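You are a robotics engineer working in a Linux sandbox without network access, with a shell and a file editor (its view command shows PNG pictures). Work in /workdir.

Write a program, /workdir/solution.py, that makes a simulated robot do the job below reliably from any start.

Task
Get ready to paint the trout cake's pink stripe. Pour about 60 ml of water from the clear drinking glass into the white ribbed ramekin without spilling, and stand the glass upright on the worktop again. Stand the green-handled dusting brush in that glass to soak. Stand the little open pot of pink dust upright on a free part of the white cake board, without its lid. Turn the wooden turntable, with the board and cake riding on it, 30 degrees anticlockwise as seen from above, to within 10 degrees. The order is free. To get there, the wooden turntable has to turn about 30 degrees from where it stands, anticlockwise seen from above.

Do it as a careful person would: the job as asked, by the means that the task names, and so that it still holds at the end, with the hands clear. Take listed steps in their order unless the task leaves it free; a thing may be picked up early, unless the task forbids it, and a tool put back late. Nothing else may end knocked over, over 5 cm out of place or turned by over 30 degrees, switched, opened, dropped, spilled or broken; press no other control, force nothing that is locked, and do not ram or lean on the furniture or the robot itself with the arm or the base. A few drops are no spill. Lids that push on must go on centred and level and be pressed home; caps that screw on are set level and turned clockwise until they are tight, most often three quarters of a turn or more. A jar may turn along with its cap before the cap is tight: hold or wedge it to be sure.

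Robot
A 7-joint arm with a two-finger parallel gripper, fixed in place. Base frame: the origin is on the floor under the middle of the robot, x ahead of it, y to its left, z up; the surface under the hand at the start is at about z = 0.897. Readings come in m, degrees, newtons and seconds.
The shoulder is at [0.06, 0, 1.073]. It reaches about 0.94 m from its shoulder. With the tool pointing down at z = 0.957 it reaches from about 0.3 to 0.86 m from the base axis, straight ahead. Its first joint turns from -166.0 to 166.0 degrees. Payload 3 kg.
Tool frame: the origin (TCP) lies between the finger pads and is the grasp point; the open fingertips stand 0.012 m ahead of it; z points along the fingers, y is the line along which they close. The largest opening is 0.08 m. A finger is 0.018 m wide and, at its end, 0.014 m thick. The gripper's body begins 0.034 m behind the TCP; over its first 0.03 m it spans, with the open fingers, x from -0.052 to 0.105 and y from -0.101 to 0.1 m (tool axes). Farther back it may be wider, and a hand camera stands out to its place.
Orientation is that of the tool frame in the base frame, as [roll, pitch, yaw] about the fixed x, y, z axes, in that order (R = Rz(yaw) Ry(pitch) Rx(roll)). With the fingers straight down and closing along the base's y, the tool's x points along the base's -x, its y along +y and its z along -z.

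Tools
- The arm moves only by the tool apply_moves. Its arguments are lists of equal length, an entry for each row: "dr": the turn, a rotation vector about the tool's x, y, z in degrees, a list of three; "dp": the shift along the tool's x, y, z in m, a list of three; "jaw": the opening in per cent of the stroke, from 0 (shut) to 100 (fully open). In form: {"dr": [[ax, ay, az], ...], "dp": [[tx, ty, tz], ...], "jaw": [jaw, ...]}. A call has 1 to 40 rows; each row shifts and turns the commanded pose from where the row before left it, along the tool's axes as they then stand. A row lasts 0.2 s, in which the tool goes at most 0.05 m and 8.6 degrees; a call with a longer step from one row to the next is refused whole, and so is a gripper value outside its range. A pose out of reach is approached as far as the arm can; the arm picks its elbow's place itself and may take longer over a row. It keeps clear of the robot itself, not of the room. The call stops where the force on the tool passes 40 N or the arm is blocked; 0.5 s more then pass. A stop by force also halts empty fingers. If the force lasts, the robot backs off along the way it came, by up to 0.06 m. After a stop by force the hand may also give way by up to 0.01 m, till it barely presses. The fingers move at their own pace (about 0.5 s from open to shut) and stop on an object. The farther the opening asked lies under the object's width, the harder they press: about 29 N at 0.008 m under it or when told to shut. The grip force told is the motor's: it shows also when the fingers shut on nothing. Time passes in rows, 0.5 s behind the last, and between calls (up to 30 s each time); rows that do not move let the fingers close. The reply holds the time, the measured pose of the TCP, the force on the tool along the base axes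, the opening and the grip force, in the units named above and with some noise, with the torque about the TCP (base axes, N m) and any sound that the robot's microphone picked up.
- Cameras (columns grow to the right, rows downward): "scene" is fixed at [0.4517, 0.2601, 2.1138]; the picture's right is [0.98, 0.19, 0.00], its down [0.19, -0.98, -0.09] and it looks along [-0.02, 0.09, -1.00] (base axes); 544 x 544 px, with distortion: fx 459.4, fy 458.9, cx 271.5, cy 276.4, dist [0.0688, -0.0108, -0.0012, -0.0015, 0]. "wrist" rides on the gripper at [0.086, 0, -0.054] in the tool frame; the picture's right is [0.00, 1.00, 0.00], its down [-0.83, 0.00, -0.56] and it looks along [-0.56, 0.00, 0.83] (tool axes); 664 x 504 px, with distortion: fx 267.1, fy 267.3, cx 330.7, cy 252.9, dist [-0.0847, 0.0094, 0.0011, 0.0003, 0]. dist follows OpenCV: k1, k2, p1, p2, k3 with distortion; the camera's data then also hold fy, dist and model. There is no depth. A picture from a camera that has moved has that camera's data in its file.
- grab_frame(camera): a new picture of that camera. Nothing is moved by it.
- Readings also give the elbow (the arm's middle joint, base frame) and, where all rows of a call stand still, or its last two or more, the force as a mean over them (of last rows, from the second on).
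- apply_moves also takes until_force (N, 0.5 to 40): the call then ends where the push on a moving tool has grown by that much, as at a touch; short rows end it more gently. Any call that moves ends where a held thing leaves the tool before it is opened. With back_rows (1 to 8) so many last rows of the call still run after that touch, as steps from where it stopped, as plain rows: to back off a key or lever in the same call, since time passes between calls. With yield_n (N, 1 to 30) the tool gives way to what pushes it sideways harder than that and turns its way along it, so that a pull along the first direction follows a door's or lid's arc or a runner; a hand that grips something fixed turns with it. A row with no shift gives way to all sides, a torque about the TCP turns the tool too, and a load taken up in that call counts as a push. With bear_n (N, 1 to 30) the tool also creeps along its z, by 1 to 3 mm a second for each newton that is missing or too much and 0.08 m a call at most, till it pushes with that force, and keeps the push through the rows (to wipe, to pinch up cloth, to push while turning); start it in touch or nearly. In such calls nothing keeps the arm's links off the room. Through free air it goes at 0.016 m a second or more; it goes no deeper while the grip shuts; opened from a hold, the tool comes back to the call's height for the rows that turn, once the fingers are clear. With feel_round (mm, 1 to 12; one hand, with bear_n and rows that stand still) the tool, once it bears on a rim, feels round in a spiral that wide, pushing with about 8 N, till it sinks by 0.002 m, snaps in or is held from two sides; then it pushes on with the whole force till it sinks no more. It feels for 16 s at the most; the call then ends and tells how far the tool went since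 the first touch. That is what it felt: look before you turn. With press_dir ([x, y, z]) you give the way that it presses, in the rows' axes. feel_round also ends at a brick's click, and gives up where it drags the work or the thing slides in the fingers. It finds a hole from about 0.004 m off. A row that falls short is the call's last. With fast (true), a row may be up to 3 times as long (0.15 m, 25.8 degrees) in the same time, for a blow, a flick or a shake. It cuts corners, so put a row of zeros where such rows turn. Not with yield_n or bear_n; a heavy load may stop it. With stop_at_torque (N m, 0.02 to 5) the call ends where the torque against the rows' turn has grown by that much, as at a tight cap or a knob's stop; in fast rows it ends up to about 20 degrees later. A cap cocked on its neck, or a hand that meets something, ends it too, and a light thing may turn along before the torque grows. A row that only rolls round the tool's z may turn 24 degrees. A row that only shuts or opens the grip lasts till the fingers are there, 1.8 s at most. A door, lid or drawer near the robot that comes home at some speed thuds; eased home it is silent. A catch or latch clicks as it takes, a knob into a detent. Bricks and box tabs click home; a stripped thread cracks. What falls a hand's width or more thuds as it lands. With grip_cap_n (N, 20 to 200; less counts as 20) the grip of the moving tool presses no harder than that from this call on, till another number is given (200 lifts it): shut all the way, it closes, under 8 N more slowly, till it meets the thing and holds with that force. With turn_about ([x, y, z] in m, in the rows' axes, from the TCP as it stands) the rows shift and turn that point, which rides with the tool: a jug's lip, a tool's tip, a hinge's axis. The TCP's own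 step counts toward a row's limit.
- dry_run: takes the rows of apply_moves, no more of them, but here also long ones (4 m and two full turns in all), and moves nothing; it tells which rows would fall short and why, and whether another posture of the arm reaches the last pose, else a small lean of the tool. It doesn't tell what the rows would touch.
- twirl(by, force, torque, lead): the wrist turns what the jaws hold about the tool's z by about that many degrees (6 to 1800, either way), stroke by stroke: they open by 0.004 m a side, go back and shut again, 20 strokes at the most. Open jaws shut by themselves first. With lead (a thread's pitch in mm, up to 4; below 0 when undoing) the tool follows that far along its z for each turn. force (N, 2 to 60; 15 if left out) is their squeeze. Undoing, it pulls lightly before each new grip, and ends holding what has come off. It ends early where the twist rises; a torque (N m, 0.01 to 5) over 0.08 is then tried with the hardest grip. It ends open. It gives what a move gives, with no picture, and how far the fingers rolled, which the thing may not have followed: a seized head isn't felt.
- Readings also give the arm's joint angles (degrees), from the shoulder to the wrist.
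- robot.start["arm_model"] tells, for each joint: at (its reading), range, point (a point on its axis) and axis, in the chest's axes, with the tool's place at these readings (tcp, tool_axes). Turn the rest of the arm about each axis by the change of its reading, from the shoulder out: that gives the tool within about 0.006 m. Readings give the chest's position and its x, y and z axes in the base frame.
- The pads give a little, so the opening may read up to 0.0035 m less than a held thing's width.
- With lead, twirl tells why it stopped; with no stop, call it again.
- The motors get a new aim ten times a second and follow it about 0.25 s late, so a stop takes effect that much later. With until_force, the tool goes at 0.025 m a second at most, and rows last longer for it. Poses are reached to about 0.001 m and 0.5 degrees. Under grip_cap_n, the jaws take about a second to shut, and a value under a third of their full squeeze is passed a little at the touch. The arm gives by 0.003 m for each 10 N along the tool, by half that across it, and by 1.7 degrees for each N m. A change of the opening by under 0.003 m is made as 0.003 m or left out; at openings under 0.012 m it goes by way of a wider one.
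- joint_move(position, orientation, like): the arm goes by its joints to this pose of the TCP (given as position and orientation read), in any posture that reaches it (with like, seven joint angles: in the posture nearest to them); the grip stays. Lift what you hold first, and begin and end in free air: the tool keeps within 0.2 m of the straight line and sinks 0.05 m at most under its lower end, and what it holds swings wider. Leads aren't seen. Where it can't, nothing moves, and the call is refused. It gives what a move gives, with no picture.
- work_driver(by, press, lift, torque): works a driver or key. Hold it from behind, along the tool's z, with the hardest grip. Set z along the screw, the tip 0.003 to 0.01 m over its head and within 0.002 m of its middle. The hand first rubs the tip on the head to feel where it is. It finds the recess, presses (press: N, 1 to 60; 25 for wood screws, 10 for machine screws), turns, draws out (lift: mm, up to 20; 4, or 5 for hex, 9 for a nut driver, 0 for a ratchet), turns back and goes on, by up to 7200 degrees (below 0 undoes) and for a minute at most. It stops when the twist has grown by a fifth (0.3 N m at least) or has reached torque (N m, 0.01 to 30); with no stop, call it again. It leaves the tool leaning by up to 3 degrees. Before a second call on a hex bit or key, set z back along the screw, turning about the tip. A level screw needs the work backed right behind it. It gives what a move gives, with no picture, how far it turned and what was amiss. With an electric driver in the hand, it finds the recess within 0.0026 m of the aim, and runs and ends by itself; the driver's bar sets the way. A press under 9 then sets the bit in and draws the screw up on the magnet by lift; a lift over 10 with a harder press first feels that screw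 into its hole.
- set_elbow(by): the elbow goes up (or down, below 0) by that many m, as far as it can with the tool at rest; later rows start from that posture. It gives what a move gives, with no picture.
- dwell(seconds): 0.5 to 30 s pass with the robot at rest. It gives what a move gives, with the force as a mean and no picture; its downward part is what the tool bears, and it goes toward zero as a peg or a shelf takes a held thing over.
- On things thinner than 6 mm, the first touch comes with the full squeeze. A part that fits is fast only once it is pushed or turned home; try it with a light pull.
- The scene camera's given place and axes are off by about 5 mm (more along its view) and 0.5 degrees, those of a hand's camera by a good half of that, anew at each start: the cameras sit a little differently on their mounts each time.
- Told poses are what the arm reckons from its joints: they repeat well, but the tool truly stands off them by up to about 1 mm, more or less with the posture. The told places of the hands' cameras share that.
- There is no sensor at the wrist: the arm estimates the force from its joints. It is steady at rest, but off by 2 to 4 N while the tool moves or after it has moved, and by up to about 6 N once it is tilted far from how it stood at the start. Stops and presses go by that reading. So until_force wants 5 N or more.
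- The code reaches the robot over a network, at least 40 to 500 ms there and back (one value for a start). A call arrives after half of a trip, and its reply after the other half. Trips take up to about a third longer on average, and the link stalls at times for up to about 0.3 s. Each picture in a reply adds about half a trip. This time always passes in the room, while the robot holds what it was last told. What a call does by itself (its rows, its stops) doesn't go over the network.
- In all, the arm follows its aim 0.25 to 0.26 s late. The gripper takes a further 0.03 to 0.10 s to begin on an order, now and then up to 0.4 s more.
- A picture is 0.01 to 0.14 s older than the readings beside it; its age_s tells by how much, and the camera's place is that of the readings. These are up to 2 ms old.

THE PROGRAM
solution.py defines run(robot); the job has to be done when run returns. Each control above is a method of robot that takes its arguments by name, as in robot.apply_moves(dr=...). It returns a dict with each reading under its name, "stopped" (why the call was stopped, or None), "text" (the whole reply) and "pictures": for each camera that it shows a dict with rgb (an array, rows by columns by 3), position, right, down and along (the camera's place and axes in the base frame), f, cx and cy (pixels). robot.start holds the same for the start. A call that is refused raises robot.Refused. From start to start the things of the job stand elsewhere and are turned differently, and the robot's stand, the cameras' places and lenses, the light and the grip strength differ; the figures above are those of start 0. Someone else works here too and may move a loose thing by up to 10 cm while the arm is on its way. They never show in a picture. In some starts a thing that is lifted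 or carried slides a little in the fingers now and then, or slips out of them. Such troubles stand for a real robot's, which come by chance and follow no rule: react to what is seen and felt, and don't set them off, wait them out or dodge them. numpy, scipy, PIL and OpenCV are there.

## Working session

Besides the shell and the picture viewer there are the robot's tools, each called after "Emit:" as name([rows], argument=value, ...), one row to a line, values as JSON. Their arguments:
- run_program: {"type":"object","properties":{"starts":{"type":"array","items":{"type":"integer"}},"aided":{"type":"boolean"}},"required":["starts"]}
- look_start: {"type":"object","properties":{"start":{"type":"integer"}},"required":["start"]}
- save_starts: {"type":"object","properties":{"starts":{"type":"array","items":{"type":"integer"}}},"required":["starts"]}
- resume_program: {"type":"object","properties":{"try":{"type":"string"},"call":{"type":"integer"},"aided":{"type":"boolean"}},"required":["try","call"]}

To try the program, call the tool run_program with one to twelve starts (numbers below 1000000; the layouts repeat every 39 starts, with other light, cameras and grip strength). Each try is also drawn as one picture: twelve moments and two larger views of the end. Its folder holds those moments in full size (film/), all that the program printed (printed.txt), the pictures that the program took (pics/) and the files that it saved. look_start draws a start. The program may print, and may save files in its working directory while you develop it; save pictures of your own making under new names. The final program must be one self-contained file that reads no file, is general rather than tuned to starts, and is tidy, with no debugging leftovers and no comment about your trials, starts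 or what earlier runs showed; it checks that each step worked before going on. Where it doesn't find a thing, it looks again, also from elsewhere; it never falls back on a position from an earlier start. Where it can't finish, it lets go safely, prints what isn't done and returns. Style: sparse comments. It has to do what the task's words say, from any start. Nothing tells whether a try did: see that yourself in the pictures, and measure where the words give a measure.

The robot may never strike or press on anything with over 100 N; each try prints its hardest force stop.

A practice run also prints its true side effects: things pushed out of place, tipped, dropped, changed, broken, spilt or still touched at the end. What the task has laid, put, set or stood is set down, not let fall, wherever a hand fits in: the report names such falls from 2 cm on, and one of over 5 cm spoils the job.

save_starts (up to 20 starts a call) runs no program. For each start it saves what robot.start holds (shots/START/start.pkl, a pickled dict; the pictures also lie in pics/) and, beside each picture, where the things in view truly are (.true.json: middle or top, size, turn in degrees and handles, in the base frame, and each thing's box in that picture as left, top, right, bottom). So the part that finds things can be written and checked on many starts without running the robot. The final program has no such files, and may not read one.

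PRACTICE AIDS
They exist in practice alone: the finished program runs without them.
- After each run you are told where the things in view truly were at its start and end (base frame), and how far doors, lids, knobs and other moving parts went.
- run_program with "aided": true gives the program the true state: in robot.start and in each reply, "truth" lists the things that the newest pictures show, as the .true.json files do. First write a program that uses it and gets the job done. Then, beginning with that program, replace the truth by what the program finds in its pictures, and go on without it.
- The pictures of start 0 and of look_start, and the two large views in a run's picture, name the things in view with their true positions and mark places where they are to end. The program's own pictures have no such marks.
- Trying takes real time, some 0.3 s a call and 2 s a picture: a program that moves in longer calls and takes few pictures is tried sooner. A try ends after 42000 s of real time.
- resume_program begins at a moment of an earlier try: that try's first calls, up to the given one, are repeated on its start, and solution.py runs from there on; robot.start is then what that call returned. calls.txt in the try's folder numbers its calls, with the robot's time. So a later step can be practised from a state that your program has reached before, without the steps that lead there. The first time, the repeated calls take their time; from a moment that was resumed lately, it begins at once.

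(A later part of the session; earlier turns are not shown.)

```bash
cd /workdir; sed -n 420,900p solution.py
```

```text
            length = np.ptp(blob @ axis)
            if not 0.07 < length < 0.15 or np.std(blob @ across) > 0.005:
                continue
            for way in (axis, -axis):
                neck = middle + way * np.percentile((blob - middle) @ way, 99.6)
                neck -= way * max((neck - view.slide_to(neck, neck[2] + BRUSH_R)) @ way, 0)
                line = neck + np.linspace(0.003, BRUSH_HEAD - 0.005, 30)[:, None] * way
                strip, in_sight = view.sample(np.stack([line + d * across for d in (-0.002, 0, 0.002)]))
                ferrule, bristles = strip[:, :16].mean((0, 1)), strip[:, 20:].mean((0, 1))
                if (in_sight.mean() > 0.8 and lightness(ferrule) - lightness(bristles) > 0.2
                        and tint(ferrule, "r", "b") > 0.08 and tint(bristles, "r", "g") > 0.05):
                    doubt = abs(length - BRUSH_HANDLE) + 0.05 * np.linalg.norm(neck - view.position)
                    if doubt < least:
                        best, least = np.append(neck, azimuth(way)), doubt
    return best


class Board:
    """The cake board's top, with maps of what stands on it once they are drawn."""

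    STEP, HALF = 0.004, 0.4

    def __init__(self, centre, yaw):
        self.centre, self.yaw = centre, yaw
        self.plan = Grid(np.zeros(3), self.HALF, self.STEP)
        self.to_cake = self.to_clutter = np.maximum(self.outside(self.world(self.plan.points)), 0)

    def world(self, local):
        return self.centre + local @ rot(Z, self.yaw).T

    def local(self, points):
        return (points - self.centre) @ rot(Z, self.yaw)

    def outside(self, points):
        """Level distance beyond the board's edge, below 0 over the board."""
        over = np.abs(self.local(points)[..., :2]) - BOARD_HALF
        return np.linalg.norm(np.maximum(over, 0), axis=-1) + np.minimum(over.max(-1), 0)

    def distances(self, points):
        """Level distances to the cake's body and to anything that isn't bare board."""
        cell = np.clip(np.rint(self.plan.cell(self.local(points))).astype(int), 0, len(self.to_cake) - 1)
        return self.to_cake[cell[..., 1], cell[..., 0]], self.to_clutter[cell[..., 1], cell[..., 0]]

    def map_cake(self, views):
        points = self.world(self.plan.points) + Z * (CAKE_TOP - BOARD_TOP - 0.015)
        pink = np.any([is_pink(colour, 0.25) & seen for colour, seen in (v.sample(points) for v in views)], 0)
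        pink = ndimage.binary_opening(pink & (self.outside(points) < 0), iterations=2)
        if pink.sum() * self.STEP ** 2 > 0.008:
            self.to_cake = np.maximum(ndimage.distance_transform_edt(~pink) * self.STEP - CAKE_BEYOND_STRIPE, 0)

    def map_clutter(self, views):
        points = self.world(self.plan.points)
        inside = self.outside(points) < -0.008
        bare, covered = ~inside, np.zeros_like(inside)
        for view in views:
            colour, seen = view.sample(points)
            light = np.where(inside & seen, colour[..., 0], 0)
            white = (np.abs(tint(colour, "g", "r")) < 0.12) & (light > 0.72 * ndimage.maximum_filter(light, 15))
            white &= light > 0.55 * light.max()
            bare, covered = bare | white, covered | (inside & seen & ~white)
        self.to_clutter = ndimage.distance_transform_edt(bare & ~covered) * self.STEP


def fit_board(views, centre, yaw, spread):
    """The middle of the board's top and its turn, from its four edges."""
    along = np.linspace(-0.95, 0.95, 24)
    sides = np.array([((1, 0), (0, 1)), ((-1, 0), (0, 1)), ((0, 1), (1, 0)), ((0, -1), (1, 0))])
    edge = np.vstack([(n + along[:, None] * t) * BOARD_HALF for n, t in sides])
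    outward = np.repeat([n for n, _ in sides], len(along), 0)

    def outline(rows, offset):
        u, v = (edge + offset * outward).T
        middle = np.column_stack([rows[:, :2], np.full(len(rows), centre[2])])
        return middle[:, None] + u[:, None] * heading(rows[:, 2:]) + v[:, None] * heading(rows[:, 2:] + 90)

    pose = [centre[0], centre[1], yaw]
    for gap in (0.02, 0.008, 0.004):
        pose, quality = best_fit(
            lambda rows: outline_score(views, [outline(rows, -gap), outline(rows, gap)],
                                       lambda colour: np.log(np.maximum(colour[..., 2], 90)), step_down),
            pose, spread, first=4000 if spread[2] > 10 else 500, rounds=6)
        spread = [gap, gap, 250 * gap]
    return (at_height(pose, centre[2]), float(pose[2])) if quality > 0.45 else None


def find_board(view, z):
    grid = Grid([0.3, 0, z + CAKE_TOP], 0.9, 0.004)
    colour, seen = view.sample(grid.points)
    for stripe in sorted(blobs(is_pink(colour, 0.25) & seen, grid, 0.003), key=len, reverse=True)[:2]:
        found = fit_board([view], at_height(stripe.mean(0), z + BOARD_TOP), 0.0, [0.13, 0.13, 100])
        if found:
            return Board(*found)
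    return None


def find_pivot(views, board):
    """The middle of the turntable's top, from the arc of wood that shows beside the board."""
    z = board.centre[2] - BOARD_TOP + WOOD_TOP

    def score(rows, gap):
        centres = np.column_stack([rows, np.full(len(rows), z)])[:, None]
        inner, outer = centres + circle(WOOD_R - gap, 180), centres + circle(WOOD_R + gap, 180)
        return outline_score(views, [inner, outer], lambda colour: 2 * np.minimum(tint(colour, "r", "b"), 0.7),
                             step_down, board.outside(inner) > 0.006)

    pivot, spread = board.centre[:2], 0.11
    for gap in (0.012, 0.004):
        pivot, quality = best_fit(lambda rows: score(rows, gap), pivot, [spread, spread], first=1000, rounds=4)
        spread = 0.025
    return at_height(pivot, z) if quality > 0.15 else None


def ways_round(axes, n):
    """Unit vectors all round each of the roughly upright axes."""
    across = unit(np.cross(axes, [1, 0, 0]))
    return circle(1, n) @ np.stack([across, np.cross(axes, across), axes], -2)


def rim_score(view, rims, axes, gap):
    """How well the glass's rim shows around each of the middles and axes."""
    ways = ways_round(axes, 120)
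    return outline_score([view], [rims[:, None] + (GLASS_RIM_R + d) * ways for d in (-gap, 0, gap)],
                         lambda colour: 0.25 * lightness(colour), dark_line)


def fit_rim(view, rim):
    """The middle of the standing glass's rim in space, from one close view."""
    for gap, spread, first in ((0.0025, 0.012, 3000), (0.0014, 0.002, 300)):
        rim, quality = best_fit(lambda rows: rim_score(view, rows, Z, gap), rim, [spread] * 3, first)
    return rim if quality > 0.25 else None


def water_score(view, rims, axes, depths):
    """How well the water's edge shows where it would lie for each pose of the glass or depth of the water."""
    ways, axes, depths = ways_round(axes, 180), axes[:, None], depths[:, None, None]
    climb = -ways[..., 2:] / axes[..., 2:]
    radii = (GLASS_INNER_R - GLASS_TAPER * depths) / (1 - GLASS_TAPER * climb)
    middles, level = rims[:, None] - depths * axes, ways + climb * axes
    return np.mean([outline_score([view], [middles + (radii + d) * level for d in (-gap, gap)],
                                  lambda colour: tint(colour, "b", "r"), step_down)
                    for gap in (0.0005, 0.001, 0.0016)], 0)


def water_depth(view, rim):
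    """How far the water's surface lies below the rim of the standing glass."""
    depths = np.arange(0.006, GLASS_DEPTH - 0.002, 0.0002)
    scores = water_score(view, rim[None], Z[None], depths)
    return float(depths[np.argmax(scores)]) if scores.max() > 0.12 else None


def fit_held_glass(view, pose, depth):
    """The pose of the glass in the fingers, from its rim and its water, given the upright pose that it should have."""
    def rims_and_axes(rows):
        return place(pose, rows[..., :3]), unit(pose[:3, 2] + rows[..., 3:] @ pose[:3, :2].T)

    def score(rows, gap):
        rims, axes = rims_and_axes(rows)
        return (rim_score(view, rims, axes, gap) + water_score(view, rims, axes, np.array([depth]))
                - np.linalg.norm(rows * [5, 5, 5, 0.5, 1], axis=1))

    slide, _ = best_fit(lambda rows: score(rows, 0.0025), np.zeros(5), [0.014, 0.003, 0.012, 0.3, 0.02], first=4000)
    slide, quality = best_fit(lambda rows: score(rows, 0.0014), slide, [0.002, 0.002, 0.002, 0.06, 0.06], first=800)
    rim, axis = rims_and_axes(slide * (quality > 0.55))
    return frame(rim, Rotation.from_rotvec(np.cross(pose[:3, 2], axis)).as_matrix() @ pose[:3, :3])


def neck_distance(view, tip):
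    """How far behind the held brush's tip its green handle seems to begin, given the pose that the tip should have."""
    back = BRUSH_HEAD + np.arange(-0.025, 0.025, 0.0005)
    colour, _ = view.sample(place(tip, [[(-b, y, 0) for b in back] for y in np.linspace(-0.0025, 0.0025, 5)]))
    green = np.clip(tint(colour, "g", "r") - 0.09, -0.15, 0.15).mean(0)
    return back[np.argmin(np.cumsum(green))]


def brush_stands_in(views, rim):
    """Whether a green handle leans out of the glass, seen alike from every view."""
    ways, slants = np.meshgrid(np.arange(0, 360, 2.0), np.radians(np.arange(20, 50, 1.0)))
    outward, slants = heading(ways.ravel()), slants.reshape(-1, 1)
    along = np.sin(slants) * outward + np.cos(slants) * Z
    best = 0
    for skew in (-30, -15, 0, 15, 30):
        rests = rim + (GLASS_INNER_R - 0.006) * outward @ rot(Z, skew)
        lines = rests[:, None] + np.linspace(0.02, 0.09, 15)[:, None] * along[:, None]
        shares = [(is_green(colour) & seen).sum(1) / np.maximum(seen.sum(1), 8)
                  for colour, seen in (view.sample(lines) for view in views)]
        best = max(best, np.min(shares, 0).max())
    return best > 0.6


# ---------------------------------------------------------------- the arm

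class Kinematics:
    """The arm's model; every method works on a batch of postures."""

    def __init__(self, start):
        model = start["arm_model"]
        chest, axes = np.array(start["chest position"]), np.array(start["chest axes"])
        self.zero = np.array(model["at"])
        self.low, self.high = np.array(model["range"], float).T
        self.low[3] = STRAIGHT_ELBOW
        self.points = chest + np.array(model["point"]) @ axes
        self.axes = unit(np.array(model["axis"]) @ axes)
        self.tcp = chest + np.array(model["tcp"]) @ axes
        self.tool = Rotation.from_matrix((np.array(model["tool_axes"]) @ axes).T).as_matrix()
        self.shoulder = self.points[1]

    def forward(self, q):
        R, shift = np.tile(np.eye(3), (len(q), 1, 1)), np.zeros((len(q), 3))
        points, axes = [], []
        for point, axis, angle in zip(self.points, self.axes, np.radians(q - self.zero).T):
            points.append(R @ point + shift)
            axes.append(R @ axis)
            R = R @ Rotation.from_rotvec(angle[:, None] * axis).as_matrix()
            shift = points[-1] - R @ point
        return R @ self.tcp + shift, R @ self.tool, np.stack(points, 1), np.stack(axes, 1)

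    def advance(self, q, goals):
        """One short step with the least joint motion toward the goals, and which postures were there already."""
        p, R, points, axes = self.forward(q)
        shift = goals[:, :3, 3] - p
        turn = Rotation.from_matrix(goals[:, :3, :3] @ R.transpose(0, 2, 1)).as_rotvec()
        size = np.maximum(np.linalg.norm(shift, axis=1) / 0.03, np.linalg.norm(turn, axis=1) / 0.2)
        error = np.hstack([shift, turn]) / np.maximum(size, 1)[:, None]
        effects = np.concatenate([np.cross(axes, p[:, None] - points), axes], 2)
        weights = np.linalg.solve(effects.transpose(0, 2, 1) @ effects + 1e-4 * np.eye(6), error[..., None])
        step = np.degrees(effects @ weights)[..., 0]
        step /= np.maximum(np.abs(step).max(1, keepdims=True) / 15, 1)
        return np.clip(q + step, self.low, self.high), size < 0.05

    def solve(self, goals, swivel):
        """Postures for the goals with the elbow up and about that far to one side."""
        outward = np.degrees(np.arctan2(*(goals[:, :2, 3] - self.shoulder[:2]).T[::-1]))
        camera = np.degrees(np.arctan2(goals[:, 1, 0], goals[:, 0, 0]))
        q = np.tile([0.0, 0.0, 0.0, 120.0, 0.0, 60.0, 0.0], (len(goals), 1))
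        middle = (self.low[6] + self.high[6]) / 2
        q[:, 0], q[:, 2], q[:, 6] = outward - swivel, swivel, middle + wrap(outward + 180 - camera - middle)
        going = np.arange(len(q))
        for _ in range(25):
            if len(going):
                q[going], there = self.advance(q[going], goals[going])
                going = going[~there]
        return q


class Arm:
    def __init__(self, robot):
        self.robot = robot
        self.model = Kinematics(robot.start)
        self.read(robot.start)
        self.aim, self.opening = self.pose, min(self.width, STROKE)

    def read(self, reply):
        self.pose = frame(reply["position"], Rotation.from_euler("xyz", reply["orientation"], degrees=True).as_matrix())
        self.posture = np.array(reply["joint angles"], float)
        self.width = reply["grip_width"]
        return reply["stopped"]

    def rows(self, poses, speed, spin):
        shifts, turns, last = [], [], self.aim
        for pose in poses:
            shift = relative(last, pose[:3, 3])
            turn = Rotation.from_matrix(last[:3, :3].T @ pose[:3, :3]).as_rotvec()
            seconds = max(np.linalg.norm(shift) / speed, np.degrees(np.linalg.norm(turn)) / spin)
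            count = max(1, int(np.ceil(seconds / ROW_SECONDS)))
            for i in range(count):
                shifts.append(Rotation.from_rotvec(-turn * i / count).apply(shift / count).tolist())
                turns.append(np.degrees(turn / count).tolist())
            last = pose
        return shifts, turns

    def send(self, poses, speed, spin, **options):
        """Goes straight from pose to pose; returns why it stopped on the way, if it did."""
        shifts, turns = self.rows(poses, speed, spin)
        jaws = [float(100 * self.opening / STROKE)] * len(shifts)
        for i in range(0, len(shifts), 40):
            part = slice(i, i + 40)
            stopped = self.read(self.robot.apply_moves(dp=shifts[part], dr=turns[part], jaw=jaws[part], **options))
            if stopped:
                self.aim = self.pose
                return stopped
        self.aim = backed(self.pose, -GIVE_PER_N * options["bear_n"]) if "bear_n" in options else poses[-1]
        for _ in range(3):
            if np.all(difference(self.aim, self.pose) < (0.006, 3)):
                return None
            self.wait(0.5)
        self.aim = self.pose
        raise Failed("the arm fell short")

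    def move(self, *poses, speed=0.2, spin=40.0, **options):
        stopped = self.send(poses, speed, spin, **options)
        if stopped:
            raise Failed(f"the arm was stopped ({stopped})")

    def feel(self, pose, speed=0.01, force=5.0):
        """Goes gently toward a pose; tells whether it touched something."""
        return bool(self.send([pose], speed, 20.0, until_force=force))

    def grip(self, opening, **options):
        self.opening = opening
        self.send([self.aim] * 4, 1.0, 1.0, **options)

    def wait(self, seconds):
        self.read(self.robot.dwell(seconds=seconds))

    def swing(self, pose, posture):
        """Goes by the joints through free air."""
        legs = int(np.abs(posture - self.posture)[:4].max() // 70) + 1
        postures = np.linspace(self.posture, posture, legs + 1)[1:]
        poses = [frame(p, R) for p, R in zip(*self.model.forward(postures)[:2])][:-1] + [pose]
        for goal, like in zip(poses, postures):
            with warnings.catch_warnings():
                warnings.simplefilter("ignore")
                angles = Rotation.from_matrix(goal[:3, :3]).as_euler("xyz", degrees=True)
            stopped = self.read(self.robot.joint_move(position=goal[:3, 3].tolist(), orientation=angles.tolist(),
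                                                      like=like.tolist()))
            self.aim = self.pose if stopped else goal
            if stopped:
                raise Failed(f"the arm was stopped ({stopped})")


# ---------------------------------------------------------------- planning

# poses: named lists of tool poses, in their order; load: points of the fingers and what they hold, in tool axes.
Route = namedtuple("Route", "poses load cost")

# Points on the hand in tool axes, each with the room that the hand takes up around it.
HAND = np.array([(x, y, -0.034, 0) for x in (-0.021, 0.021) for y in np.linspace(-0.104, 0.104, 9)]
                + [(x, y, -0.105, 0) for x in (-0.031, 0.031) for y in (-0.104, -0.06, 0.06, 0.104)]
                + [(-0.053, y, z, 0) for y in (-0.017, 0.017) for z in (-0.042, -0.083)]
                + [(x, 0, -0.032 - 0.1 * x, 0) for x in np.linspace(0.035, 0.095, 7)]
                + [(x, y, -0.12, 0) for x, y, _ in circle(0.085, 8)]
                + [(0.094, 0, -0.067, 0.024), (0, 0, -0.21, 0.05), (0, 0, -0.27, 0.05)])


def finger_points(opening):
    return np.array([(x, side * (opening / 2 + y), z) for side in (-1, 1)
                     for x, y, z in ((-0.012, 0.014, 0), (0.012, 0.014, 0), (0, 0.027, -0.025))])


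def rate_routes(model, routes, postures, room):
    """The cost of following each route from its posture; infinite where the arm can't or would touch something."""
    goals = np.array([sum(route.poses.values(), []) for route in routes])
    points = np.array([np.vstack([HAND[:, :3], route.load]) for route in routes])
    padding = np.concatenate([[0.09, 0.08], HAND[:, 3], np.zeros(points.shape[1] - len(HAND))])
    q = np.array(postures)
    cost = np.array([route.cost for route in routes], float)
    gaps, slack = np.ones((len(q), len(padding))), np.full(q.shape, 90.0)
    for goal in goals.transpose(1, 0, 2, 3):
        going = np.flatnonzero(np.isfinite(cost))
        for _ in range(45):
            if not len(going):
                break
            moved, there = model.advance(q[going], goal[going])
            cost[going] += np.abs(moved - q[going]).sum(1) / 1500
            q[going] = moved
            p, R, joints, _ = model.forward(moved)
            world = np.concatenate([joints[:, 3:5], points[going] @ R.transpose(0, 2, 1) + p[:, None]], 1)
            gaps[going] = np.minimum(gaps[going], room(world, len(HAND) + 2) - padding)
            slack[going] = np.minimum(slack[going], np.minimum(moved - model.low, model.high - moved))
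            blocked = (gaps[going].min(1) < 0.002) | (slack[going].min(1) < 2)
            cost[going[blocked]] = np.inf
            going = going[~there & ~blocked]
        cost[going] = np.inf
    return cost + np.linalg.norm(np.exp(-np.maximum(gaps, 0) / 0.008), axis=1) * 3 + np.exp(-slack / 8).sum(1) * 3


def retained_ml(tilt):
    """The water left in the glass after a brisk pour to this tilt."""
    depths = np.linspace(0, GLASS_DEPTH, 130)
    radii = GLASS_INNER_R - GLASS_TAPER * depths
    edge = GLASS_INNER_R - (depths + POUR_HEAD / np.cos(np.radians(tilt))) / np.tan(np.radians(tilt))
    half = np.arccos(np.clip(edge / radii, -1, 1))
    return 1e6 * GLASS_DEPTH * np.mean(radii ** 2 * (half - np.sin(half) * np.cos(half)))


def tilt_to_retain(ml):
    return brentq(lambda tilt: retained_ml(tilt) - np.clip(ml, retained_ml(85), retained_ml(8)), 7, 86)


def standing_ml(depth):
    top, bottom = GLASS_INNER_R - GLASS_TAPER * depth, GLASS_INNER_R - GLASS_TAPER * GLASS_DEPTH
    return 1e6 * np.pi * (GLASS_DEPTH - depth) * (top ** 2 + top * bottom + bottom ** 2) / 3


# ---------------------------------------------------------------- looking and reaching

FINDERS = {"glass": find_glass, "ramekin": find_ramekin, "pot": find_pot, "brush": find_brush}
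# Each round thing's radius, and how far its top stands over the point by which it is noted.
COLUMNS = {"glass": (GLASS_R, 0), "ramekin": (RAMEKIN_R, 0), "pot": (POT_R, POT_H - DUST_H)}


class Workplace:
    """What the robot has seen of the worktop, and how it looks and reaches there."""

    def __init__(self, robot):
        self.robot, self.arm = robot, Arm(robot)
        self.shoulder = self.arm.model.shoulder
        self.z, self.mount = ROUGH_WORKTOP_Z, np.zeros(6)
        self.board = self.pivot = None
        self.things, self.missing = {}, set(FINDERS)
        self.blocked_grasps = []

    def outward(self, point):
        return azimuth(point[:2] - self.shoulder[:2])

    def spot(self, degrees, radius):
        return at_height(self.shoulder + radius * heading(degrees), self.z)

    def lifted(self, pose, height):
        return frame(at_height(pose[:3, 3], self.z + height), pose[:3, :3])

    def raised(self, pose):
        """The pose brought above everything and well within reach."""
        p = pose[:3, 3]
        spot = self.spot(self.outward(p), np.clip(apart(p, self.shoulder), 0.42, 0.72))
        return frame(at_height(spot, max(p[2], self.z + TRAVEL_H)), pose[:3, :3])

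    def beside_board(self, point, gap):
        return self.board is None or self.board.outside(point[:3]) >= gap

    def room(self, points, body, ignore):
        """How far points are from the things; the first of them, arm and hand, also from the worktop's litter."""
        height = points[..., 2] - self.z
        rounds = [(self.shoulder, 0.1, self.shoulder[2] - self.z + 0.08),
                  (self.shoulder + POST_FROM_SHOULDER, 0.025, 2.0)]
        rounds += [(self.things[name], radius, self.things[name][2] + over - self.z)
                   for name, (radius, over) in COLUMNS.items() if name in self.things and name != ignore]
        if self.pivot is not None:
            rounds.append((self.pivot, WOOD_R, WOOD_TOP))
        columns = [(np.linalg.norm(points[..., :2] - centre[:2], axis=-1) - radius, top)
                   for centre, radius, top in rounds]
        if self.board:
            to_cake, to_clutter = self.board.distances(points)
            columns += [(self.board.outside(points), BOARD_TOP), (to_cake, CAKE_TOP), (to_clutter, CLUTTER_TOP)]
        gaps = np.min([np.hypot(np.maximum(beside, 0), np.maximum(height - top, 0)) for beside, top in columns], 0)
        gaps[:, :body] = np.minimum(gaps[:, :body], height[:, :body] - LITTER_TOP)
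        return gaps

    def rank(self, route, options, ignore=None, from_here=False):
        """The options that give a possible route, best first, each with the posture to begin in."""
        if not options:
            raise Failed("there is no free place or grip left to try")
        model, routes = self.arm.model, [route(*option) for option in options]
        firsts = np.array([next(iter(r.poses.values()))[0] for r in routes])
        beginnings = ([np.tile(self.arm.posture, (len(routes), 1))] if from_here
                      else [model.solve(firsts, swivel) for swivel in (0, -25, 25, -50, 50)])
        costs = np.array([rate_routes(model, routes, q, lambda points, body: self.room(points, body, ignore))
                          + np.abs(q[:, 2]) / 300 for q in beginnings])
        ranked = [(options[i], beginnings[costs[:, i].argmin()][i])
                  for i in np.argsort(costs.min(0)) if np.isfinite(costs[:, i]).any()]
        if not ranked:
            raise Failed("the arm has no free way there")
        return ranked

    def set_out(self, route, options, ignore=None):
        """Picks the best route and swings to its beginning."""
        option, posture = self.rank(route, options, ignore)[0]
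        self.rise()
        self.arm.swing(route(*option).poses["begin"][0], posture)
        return option

    def rise(self):
        if self.arm.aim[2, 3] < self.z + TRAVEL_H - 0.01:
            self.arm.move(self.raised(self.arm.aim))

    def picture(self):
        self.arm.wait(0.5)
        return View(self.robot.grab_frame(camera="wrist")["pictures"]["wrist"], self.mount)

    def look(self, pose=None):
        if pose is not None:
            self.arm.move(pose)
        view = self.picture()
        view.hide_hand(self.arm.pose, self.arm.width)
        return view

    def look_at(self, point, side=180, lean=10, distance=0.38):
        """A view from high up, with the camera on the given side of the hand (0 is away from the robot)."""
        def view_route(turn, change):
            axes = tool(self.outward(point) + side + turn, lean + change)
            pose = self.raised(aimed(at_height(point, self.z), distance, axes))
```

```bash
cd /workdir; sed -n 900,1400p solution.py
```

```text
            pose = self.raised(aimed(at_height(point, self.z), distance, axes))
            return Route({"begin": [pose]}, finger_points(STROKE), abs(turn) / 30 + abs(change) / 10)

        self.set_out(view_route, list(itertools.product((0, -20, 20), (0, -10, -20, -30, 10, 20))))
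        return self.look()

    def look_twice(self, point, lean=10, distance=0.38):
        across = heading(self.outward(point) + 90)
        return [self.look_at(point + shift * across, 180, lean, distance) for shift in (-0.065, 0.065)]

    def overview(self, picture=None):
        view = View(picture or self.robot.grab_frame(camera="scene")["pictures"]["scene"])
        joints = self.arm.model.forward(self.arm.posture[None])[2][0]
        ball = 0.075 * unit(list(itertools.product((-1, 1), repeat=3)))
        chain = [joints[1], joints[2], joints[3], joints[4], joints[6], place(self.arm.pose, -0.05 * Z)]
        for a, b in zip(chain, chain[1:]):
            view.hide(np.vstack([a + ball, b + ball]))
        return view

    def update(self, name, views, near, half):
        """Looks for a thing in the views and notes where it is; tells whether it was seen."""
        found = FINDERS[name](views, near[:3], half, self.z)
        if name == "glass" and found is not None and "ramekin" not in self.missing:
            found = found if apart(found, self.things["ramekin"]) > RAMEKIN_R else None
        if found is None or not self.beside_board(found, 0):
            self.missing.add(name)
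            return False
        self.things[name] = found
        self.missing.discard(name)
        return True

    def hints(self, name):
        """Places to look for a thing, the likeliest first."""
        if name in self.things:
            yield self.things[name]
        middle, overview = self.spot(self.outward(self.arm.pose[:3, 3]), 0.5), self.overview()
        guesses = (pink_spots(overview, middle, 0.9, self.z) if name == "pot"
                   else [FINDERS[name]([overview], middle, 0.8, self.z)])
        for guess in guesses:
            if guess is not None and apart(guess, self.shoulder) < 1 and self.beside_board(guess, 0.1):
                yield guess
        for turn in (0, -35, 35, -70, 70):
            yield self.spot(self.outward(middle) + turn, 0.6)

    def locate(self, name):
        """Finds a thing from high up, and notes anew the tall things around it."""
        for near in self.hints(name):
            views = self.look_twice(near[:3])
            if self.update(name, views, near, 0.35):
                for other in ("ramekin", "glass"):
                    if other != name and other in self.things and apart(self.things[other], near) < 0.35:
                        self.update(other, views, self.things[other], 0.13)
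                return
        raise Failed(f"the {name} is not to be seen")

    def approach(self, name, route, options, target=None):
        """Goes to look at a thing from close by, planning anew until it is where the route has it."""
        def untried(option):
            return not any(np.all(difference(route(*option).poses["grasp"][0], grasp) < (0.015, 28))
                           for grasp in self.blocked_grasps)

        self.missing.add(name)
        for _ in range(5):
            for needed in (name, target):
                if needed in self.missing:
                    self.locate(needed)
            option = self.set_out(route, list(filter(untried, options())), name)
            planned = route(*option).poses
            if self.update(name, [self.look(pose) for pose in planned["look"]], self.things[name], 0.13):
                poses = route(*option).poses
                if np.all(difference(planned["grasp"][0], poses["grasp"][0]) < (0.012, 8)):
                    self.arm.move(poses["look"][-1])
                    return option
        raise Failed(f"the {name} isn't found again from close by")

    def survey(self):
        """Calibrates the hand's camera, measures the worktop's height and notes the things in view."""
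        first = self.overview(self.robot.start["pictures"]["scene"])
        self.board = find_board(first, self.z)
        ramekin = find_ramekin([first], self.spot(0, 0.4), 0.9, self.z)
        bearing = self.outward(self.arm.pose[:3, 3] if ramekin is None else ramekin)
        views = []
        for turn in (0, -25, 25):
            for shift, side, lean in ((12, 180, 10), (-12, 180, 10), (0, 270, 10), (-6, 0, 34)):
                views.append(self.look_at(self.spot(bearing + turn + shift, 0.62), side, lean))
            calibration = calibrate(views[-6:], self.z)
            if calibration:
                break
        else:
            raise Failed("the worktop can't be measured")
        self.mount, self.z = calibration
        for view in views:
            view.correct(self.mount)
        for name in ("ramekin", "glass", "pot", "brush"):
            self.update(name, views, self.spot(bearing, 0.6), 0.55)

    def see_board(self):
        for turn in (0, -40, 40):
            if self.board is None:
                self.look_at(self.spot(self.outward(self.arm.pose[:3, 3]) + turn, 0.5))
                self.board = find_board(self.overview(), self.z)
            if self.board is None:
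                continue
            centre = at_height(self.board.centre, self.z + BOARD_TOP)
            reach = min(apart(centre, self.shoulder), 0.75)
            views = [self.look_at(self.spot(self.outward(centre) + shift, reach), 180, 20, 0.45) for shift in (9, -9)]
            found = fit_board(views, centre, self.board.yaw, [0.06, 0.06, 40])
            self.board = Board(*found) if found else None
            self.pivot = find_pivot(views, self.board) if found else None
            if self.pivot is not None:
                self.board.map_cake(views)
                self.board.map_clutter(views)
                return
        raise Failed("the cake board and the turntable are not to be seen")


# ---------------------------------------------------------------- the job

class Job(Workplace):
    def __init__(self, robot):
        super().__init__(robot)
        self.first_yaw = self.ml_to_keep = self.glass_place = None
        self.flow = (40, 63)  # the tilts at which the water begins and ends to run; a guess until it is measured
        self.put_back, self.taken = None, set()

    def blocked(self, name, grasp):
        self.blocked_grasps.append(grasp)
        return Failed(f"the hand met something beside the {name}")

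    def take(self, name, least, most, force=200):
        """Shuts the fingers on a thing and checks its width."""
        arm = self.arm
        self.put_back = (arm.aim, arm.opening)
        arm.grip(0, grip_cap_n=force)
        if not least < arm.width < most:
            self.let_go()
            raise Failed(f"the fingers missed the {name}")
        self.taken.add(name)

    def carry(self, name, *poses, speed=0.09, spin=25.0):
        width = self.arm.width
        stopped = self.arm.send(poses, speed, spin)
        if self.arm.width < 0.4 * width:
            self.things[name][:2] = self.arm.pose[:2, 3]
            self.put_back = None
            raise Failed(f"the {name} slipped out of the fingers")
        if stopped:
            raise Failed(f"the arm was stopped ({stopped})")

    def bring(self, name, target, route, options):
        """Carries a thing to where its target is in sight, planning anew until that is where the route has it."""
        for _ in range(4):
            option, expected = self.rank(route, options, name, from_here=True)[0][0], self.things[target]
            self.carry(name, *route(*option).poses["ready"])
            if self.update(target, [self.look()], expected, 0.13):
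                if apart(expected, self.things[target]) < 0.012:
                    return option
            elif not self.update(target, [self.overview()], expected, 0.15):
                break
        raise Failed(f"the {target} isn't where it was")

    def lower(self, pose):
        """Goes down until the hand or its load stands firmly; returns how far above the pose that is."""
        arm = self.arm
        arm.feel(shifted(pose, 0.006 * Z), speed=0.025)
        for _ in range(4):
            before = arm.pose[2, 3] - pose[2, 3]
            arm.feel(shifted(pose, -0.012 * Z), speed=0.005)
            height = arm.pose[2, 3] - pose[2, 3]
            if height < 0.002 or before - height < 0.0015:
                break
        return height

    def let_go(self):
        self.arm.grip(self.put_back[1], grip_cap_n=200)
        self.put_back = None

    def withdraw(self):
        """Puts back what is held and takes the hand out of the way."""
        arm = self.arm
        if self.put_back:
            pose = self.put_back[0]
            if apart(arm.aim[:3, 3], pose[:3, 3]) > 0.02:
                height = max(arm.aim[2, 3] - self.z, 0.22)
                arm.move(self.lifted(arm.aim, height), self.lifted(backed(pose, 0.1), height), speed=0.08, spin=20)
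            arm.move(shifted(pose, 0.03 * Z), speed=0.06)
            self.lower(pose)
            self.let_go()
        if arm.aim[2, 3] < self.z + 0.15:
            arm.move(shifted(backed(arm.aim, 0.05), 0.02 * Z), speed=0.06)
        self.rise()

    # The turntable

    def turn_table(self):
        for _ in range(3):
            self.see_board()
            if self.first_yaw is None:
                self.first_yaw = self.board.yaw
            rest = TURN_DEGREES - wrap(self.board.yaw - self.first_yaw, 180)
            if abs(rest) < 4:
                print(f"The board is seen turned by {TURN_DEGREES - rest:.0f} degrees")
                return
            self.drag_rim(rest)
        raise Failed("the turntable doesn't follow")

    def drag_rim(self, degrees):
        """Turns the turntable with the shut fingertips on the wood that shows beside the board."""
        arm, pivot = self.arm, self.pivot
        widest = float(np.argmax(self.board.outside(pivot + circle(WOOD_GRIP_R, 360))))

        def on_rim(angle, facing, lean):
            return frame(pivot + WOOD_GRIP_R * heading(angle) + FINGERTIP * Z, tool(angle + facing, lean))

        def drag_route(offset, facing, lean):
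            touch, end = (on_rim(widest + offset + turn, facing, lean) for turn in (0, degrees))
            poses = {"begin": [self.raised(touch)], "down": [shifted(touch, 0.12 * Z), shifted(touch, 0.015 * Z)],
                     "touch": [touch], "end": [shifted(touch, 0.12 * Z), shifted(end, 0.12 * Z), self.raised(end)]}
            return Route(poses, finger_points(0), abs(offset) / 30 + abs(lean) / 10)

        options = list(itertools.product((0, -12, 12), (0, 180, -15, 15), (0, -8, 8)))
        offset, facing, lean = self.set_out(drag_route, options)
        poses = drag_route(offset, facing, lean).poses
        arm.opening = 0
        arm.move(*poses["down"], speed=0.12)
        touched = arm.feel(shifted(poses["touch"][0], -0.008 * Z), speed=0.005, force=6)
        height = arm.pose[2, 3] - poses["touch"][0][2, 3]
        if not touched or abs(height) > 0.007:
            raise Failed("the fingertips missed the turntable")
        turns = np.linspace(0, degrees, int(abs(degrees)) + 2)[1:]
        arm.move(*[shifted(on_rim(widest + offset + turn, facing, lean), height * Z) for turn in turns], bear_n=10)
        arm.move(shifted(arm.aim, 0.12 * Z), speed=0.1)
        self.board = Board(pivot + rot(Z, degrees) @ (self.board.centre - pivot), self.board.yaw + degrees)

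    # The pot

    def free_spots(self):
        """Bare places on the board, well apart, each with the room around it."""
        points = self.board.world(self.board.plan.points).reshape(-1, 3)
        room = np.minimum(-self.board.outside(points), np.min(self.board.distances(points), 0))
        spots = []
        while room.max() > POT_R + 0.012 and len(spots) < 8:
            spots.append((points[room.argmax()], room.max()))
            room[np.linalg.norm(points - spots[-1][0], axis=1) < 0.075] = 0
        return spots

    def pot_route(self, lean, facing, spot, arrival, height):
        foot, (goal, room) = at_height(self.things["pot"], self.z), spot
        grasp = frame(foot + POT_GRIP_H * Z, tool(self.outward(foot) + facing, lean))
        goal = frame(goal + POT_GRIP_H * Z, tool(self.outward(goal) + arrival, lean))
        leave = shifted(backed(goal, 0.05), 0.02 * Z)
        poses = {"begin": [self.raised(backed(grasp, 0.2))], "look": [backed(grasp, 0.2), backed(grasp, 0.06)],
                 "grasp": [grasp], "lift": [shifted(grasp, 0.02 * Z)],
                 "carry": [self.lifted(backed(grasp, 0.03), height), self.lifted(goal, height),
                           shifted(goal, 0.045 * Z)],
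                 "goal": [goal], "leave": [leave, self.raised(leave)]}
        cost = 40 * max(0.045 - room, 0) + 5 * height + abs(lean - 20) / 100
        return Route(poses, finger_points(POT_OPENING), cost)

    def pot_is_on_board(self):
        if "pot" not in self.taken or self.board.outside(self.things["pot"]) > 0:
            return False
        near = self.things["pot"]
        found = find_pot(self.look_twice(near, lean=25, distance=0.33), near, 0.12, self.z + BOARD_TOP)
        return found is not None and self.board.outside(found) < -POT_R

    def move_pot(self):
        arm = self.arm
        self.see_board()
        if self.pot_is_on_board():
            return
        sides = (0, 15, -30, -60, -90, -135, 180, 135, 90)
        arm.opening = POT_OPENING
        option = self.approach("pot", self.pot_route,
                               lambda: itertools.product((5, 20, 35), sides, self.free_spots(), sides, (0.125, 0.19)))
        poses = self.pot_route(*option).poses
        if arm.feel(poses["grasp"][0], speed=0.025, force=7):
            raise self.blocked("pot", poses["grasp"][0])
        self.take("pot", 2 * POT_R - 0.005, 2 * POT_R + 0.003, force=20)
        self.carry("pot", *poses["lift"], speed=0.04)
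        self.carry("pot", *poses["carry"], speed=0.12)
        self.lower(poses["goal"][0])
        self.things["pot"] = arm.pose[:3, 3].copy()
        self.let_go()
        self.withdraw()
        if not self.pot_is_on_board():
            raise Failed("the pot isn't seen standing on the board")

    # The water

    def pouring_poses(self, hold, way, side, tilts, flow):
        """Tool poses that tilt the glass about its lip, as low over the ramekin as its side allows."""
        bowl = self.things["ramekin"]
        way += self.outward(bowl)
        toward, upright = heading(way), frame(np.zeros(3), rot(Z, way + side)) @ hold
        poses = []
        for tilt in tilts:
            beyond, steep = np.interp(tilt, flow, [0.003, -0.012]), np.radians(tilt + 4)
            height = min(GLASS_H * np.cos(steep) + 0.007, (beyond + RAMEKIN_R) / np.tan(steep) + 0.007 / np.sin(steep))
            lip = bowl + beyond * toward + (height + np.interp(tilt, [0, 20], [0.01, 0])) * Z
            poses.append(carried(upright, GLASS_R * toward, lip, rot(np.cross(Z, toward), tilt)))
        return poses

    def pour_route(self, hold, way, side, flow, stand=None):
        tilted = self.pouring_poses(hold, way, side, np.linspace(0, flow[1] + 2, 6), flow)
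        ready = shifted(tilted[0], -0.07 * heading(way + self.outward(self.things["ramekin"])))
        poses = {"ready": [ready], "pour": tilted + tilted[-2::-2] + [ready]}
        if stand is not None:
            leave = shifted(backed(stand, 0.05), 0.02 * Z)
            poses |= {"back": [shifted(stand, GLASS_LIFT * Z)], "leave": [stand, leave, self.raised(leave)]}
        glass = np.vstack([circle(GLASS_R, 6), circle(GLASS_FOOT_R, 6) - GLASS_H * Z])
        lean = angle_between(hold[:3, 2], -Z)
        cost = ((lean - 35) / 20) ** 2 + (max(abs(side) - 15 - 0.7 * lean, 0) / 20) ** 2
        return Route(poses, np.vstack([finger_points(STROKE), relative(hold, glass)]), cost)

    def glass_route(self, facing, hold, way, side, flow):
        rim = self.things["glass"]
        grasp = frame(rim, rot(Z, self.outward(rim) + facing)) @ hold
        pour = self.pour_route(hold, way, side, flow, grasp)
        poses = {"begin": [self.raised(backed(grasp, 0.1))], "look": [backed(grasp, 0.085)], "grasp": [grasp],
                 "lift": [shifted(grasp, GLASS_LIFT * Z)]}
        return pour._replace(poses=poses | pour.poses)

    def glass_options(self):
        holds = []
        for lean, behind in ((15, 0.002), (25, 0.002), (35, 0.002), (45, 0.003), (55, 0.0045), (65, 0.0055)):
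            axes = tool(0, lean)
            depth = (PALM - 0.003 - (GLASS_R - behind) * axes[0, 2]) / -axes[2, 2]
            holds.append(frame([-behind, 0, -min(depth, 0.02)], axes))
        pours = self.rank(self.pour_route, list(itertools.product(holds, POUR_WAYS, POUR_SIDES, [self.flow])), "glass")
        best = [option for hold in holds for option in [o for o, _ in pours if o[0] is hold][:10]]
        return [(facing, *option) for facing in (20, 0, -20, -40, -65, -90, -120, 90, 120) for option in best]

    def measure_water(self):
        """The water's depth below the rim, with the open fingers around the standing glass."""
        view, expected = self.picture(), self.things["glass"]
        rim = fit_rim(view, expected)
        if rim is None:
            raise Failed("the glass doesn't stand between the fingers")
        self.things["glass"] = at_height(rim, expected[2])
        depth = water_depth(view, rim)
        if depth is None:
            raise Failed("the water's level can't be seen")
        return depth

    def pour_water(self):
        arm = self.arm
        arm.opening = STROKE
        option = self.approach("glass", self.glass_route, self.glass_options, "ramekin")
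        grasp = self.glass_route(*option).poses["grasp"][0]
        if arm.feel(grasp, speed=0.025, force=7):
            raise self.blocked("glass", grasp)
        for _ in range(3):
            depth = self.measure_water()
            arm.move(*self.glass_route(*option).poses["grasp"], speed=0.02, spin=10)
            if self.ml_to_keep is not None and standing_ml(depth) < self.ml_to_keep + POUR_SLACK_ML:
                print(f"The glass went from {self.ml_to_keep + POUR_ML:.0f} to {standing_ml(depth):.0f} ml")
                return
            self.pour_once(option[1], depth)
        raise Failed("too little water comes out")

    def checked_hold(self, hold, depth):
        """The tool's pose in the frame of the upright glass, corrected if the glass is seen to have slid."""
        expected = self.arm.pose @ np.linalg.inv(hold)
        seen = fit_held_glass(self.picture(), expected, depth)
        return hold if np.all(difference(expected, seen) < (0.005, 2.5)) else np.linalg.inv(seen) @ self.arm.pose

    def pour_once(self, hold, depth):
        arm, ml, grasp = self.arm, standing_ml(depth), self.arm.aim
        keep = ml - POUR_ML if self.ml_to_keep is None else self.ml_to_keep
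        self.flow = flow = tilt_to_retain(ml), tilt_to_retain(keep)
        if self.glass_place is None or apart(self.glass_place, self.things["glass"]) > 0.03:
            self.glass_place = self.things["glass"] + self.away_from_brush()
        home = frame(self.glass_place, grasp[:3, :3] @ hold[:3, :3].T)

        self.take("glass", 2 * GLASS_R - 0.007, 2 * GLASS_R + 0.003)
        self.carry("glass", shifted(grasp, 0.012 * Z), speed=0.03)
        self.carry("glass", shifted(grasp, GLASS_LIFT * Z), speed=0.06)
        self.put_back, self.things["glass"] = (home @ hold, STROKE), self.glass_place.copy()
        _, way, side, *_ = self.bring("glass", "ramekin", self.pour_route,
                                      list(itertools.product([hold], POUR_WAYS, POUR_SIDES, [flow], [home @ hold])))
        ready, hold = arm.aim, self.checked_hold(hold, depth)

        # A brisk tilt and a quick return keep the water from running down the glass.
        begin = max(flow[0] - 20, 5)
        down = np.linspace(begin, flow[1], int((flow[1] - begin) / (POUR_RATE * ROW_SECONDS)) + 1)[1:]
        up = np.maximum(flow[1] - np.array([0, 0, 0, 0, 4, 11, 19, 27, 34, 39, 42]), 0)
        self.carry("glass", *self.pouring_poses(hold, way, side, [0, begin / 2, begin], flow), speed=0.06, spin=15)
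        try:
            bowl = find_ramekin([self.look()], self.things["ramekin"], 0.13, self.z, least=0.55)
            if bowl is not None and apart(bowl, self.things["ramekin"]) > 0.015:
                self.missing.add("ramekin")
                raise Failed("the ramekin isn't under the glass")
            self.ml_to_keep = keep
            self.carry("glass", *self.pouring_poses(hold, way, side, [*down, *up], flow), speed=0.245, spin=42.5)
            arm.wait(2)
        finally:
            self.carry("glass", *self.pouring_poses(hold, way, side, [up[-1] / 2, 0], flow), ready, speed=0.06, spin=15)
        self.carry("glass", shifted(home @ hold, GLASS_LIFT * Z), shifted(home @ hold, 0.025 * Z))
        self.lower(home @ hold)
        self.let_go()
        arm.wait(1)

    def away_from_brush(self):
        """A small shift that keeps the glass's foot off the brush when it is set down again."""
        if "brush" not in self.things:
            return np.zeros(3)
        brush = self.things["brush"]
        offset, way = at_height(self.things["glass"] - brush[:3], 0), heading(brush[3])
        offset -= way * np.clip(offset @ way, -BRUSH_HANDLE, BRUSH_HEAD)
        return unit(offset) * np.clip(GLASS_FOOT_R + 0.012 - np.linalg.norm(offset), 0, 0.01)

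    # The brush

    def dip_route(self, hold, side):
        """Brings the bristles to the far side of the glass's bottom, with the handle close to the rim."""
        rim = self.things["glass"]
        way = self.outward(rim) + side

        def dipped(beyond, height, slant):
            tip = at_height(rim, self.z + height) + beyond * heading(way)
            return frame(tip, rot(Z, way) @ rot([0, 1, 0], 90 - slant)) @ hold

        ready = aimed(rim + 0.07 * heading(way - 90), 0.26, dipped(0, 0, 70)[:3, :3])
        down = [dipped(0, 0.075, 22), dipped(0.006, 0.04, 22), dipped(0.018, 0.012, 27)]
        leave = shifted(backed(down[-1], 0.05), 0.02 * Z)
        poses = {"ready": [ready], "above": [dipped(0, 0.11, 22)], "down": down, "leave": [leave, self.raised(leave)]}
        return Route(poses, finger_points(BRUSH_OPENING), 0)

    def brush_route(self, hold, side):
        brush = self.things["brush"]
        grasp = frame(brush[:3] + BRUSH_HEAD * heading(brush[3]) + 0.003 * Z, rot(Z, brush[3])) @ hold
        dip = self.dip_route(hold, side)
        poses = {"begin": [self.raised(grasp)], "look": [shifted(grasp, 0.1 * Z)], "grasp": [grasp],
                 "lift": [shifted(grasp, 0.17 * Z)]}
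        cost = 2 * abs(hold[2, 0] - 0.1) + 2 * (hold[0, 0] < 0) + 50 * abs(hold[0, 3] + BRUSH_GRIPS_FROM_TIP[0])
        return Route(poses | dip.poses, dip.load, cost)

    def brush_is_in_glass(self):
        if "brush" not in self.taken:
            return False
        views = self.look_twice(self.things["glass"], lean=25, distance=0.42)
        self.update("glass", views, self.things["glass"], 0.13)
        return brush_stands_in(views, self.things["glass"])

    def soak_brush(self):
        arm = self.arm
        if self.brush_is_in_glass():
            return
        arm.opening = BRUSH_OPENING
        holds = [frame([-from_tip, 0, 0.004], tool(facing, lean))
                 for from_tip in BRUSH_GRIPS_FROM_TIP for facing in (0, 180) for lean in (-10, 0, 6, 12, 20)]
        sides = range(0, 360, 20)
        hold, side = self.approach("brush", self.brush_route, lambda: itertools.product(holds, sides), "glass")
        poses = self.brush_route(hold, side).poses
        grasp = poses["grasp"][0]
        arm.move(shifted(grasp, 0.05 * Z), speed=0.08)
        if abs(self.lower(grasp)) > 0.006:
            raise self.blocked("brush", grasp)
        arm.move(shifted(arm.aim, 0.0008 * Z))
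        self.take("brush", 0.004, 0.013)
        neck = neck_distance(self.picture(), arm.pose @ np.linalg.inv(hold))
        self.carry("brush", shifted(grasp, 0.02 * Z), speed=0.04)
        self.carry("brush", *poses["lift"])
        option = self.bring("brush", "glass", self.dip_route, list(itertools.product([hold], sides)))
        poses = self.dip_route(*option).poses
        self.carry("brush", *poses["above"])
        if abs(neck_distance(self.picture(), arm.pose @ np.linalg.inv(hold)) - neck) > 0.004:
            raise Failed("the brush has slid in the fingers")
        self.carry("brush", *poses["down"][:-1], speed=0.035)
        if arm.feel(poses["down"][-1], speed=0.015, force=7) and difference(arm.pose, poses["down"][-1])[0] > 0.009:
            raise self.blocked("brush", grasp)
        self.let_go()
        self.withdraw()
        if not self.brush_is_in_glass():
            raise Failed("the brush isn't seen standing in the glass")

    def attempt(self, step):
        """Tries a step several times, each from a free and empty hand; returns the last trouble if none worked."""
        for _ in range(6):
            try:
                self.withdraw()
                step()
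                return None
            except (Failed, self.robot.Refused, ValueError, cv2.error) as trouble:
                print(f"Trouble: {trouble}")
                last = trouble
        return last


def run(robot):
    job = Job(robot)
    steps = {"turn the turntable": job.turn_table, "pour the water": job.pour_water,
             "stand the pink dust on the board": job.move_pot, "stand the brush in the glass": job.soak_brush}
    blind = job.attempt(job.survey)
    for name, step in steps.items():
        trouble = blind or job.attempt(step)
        print(f"Not done: {name} ({trouble})" if trouble else f"Done: {name}")
    if job.attempt(job.withdraw):
        print("Not done: take the hand clear")
```

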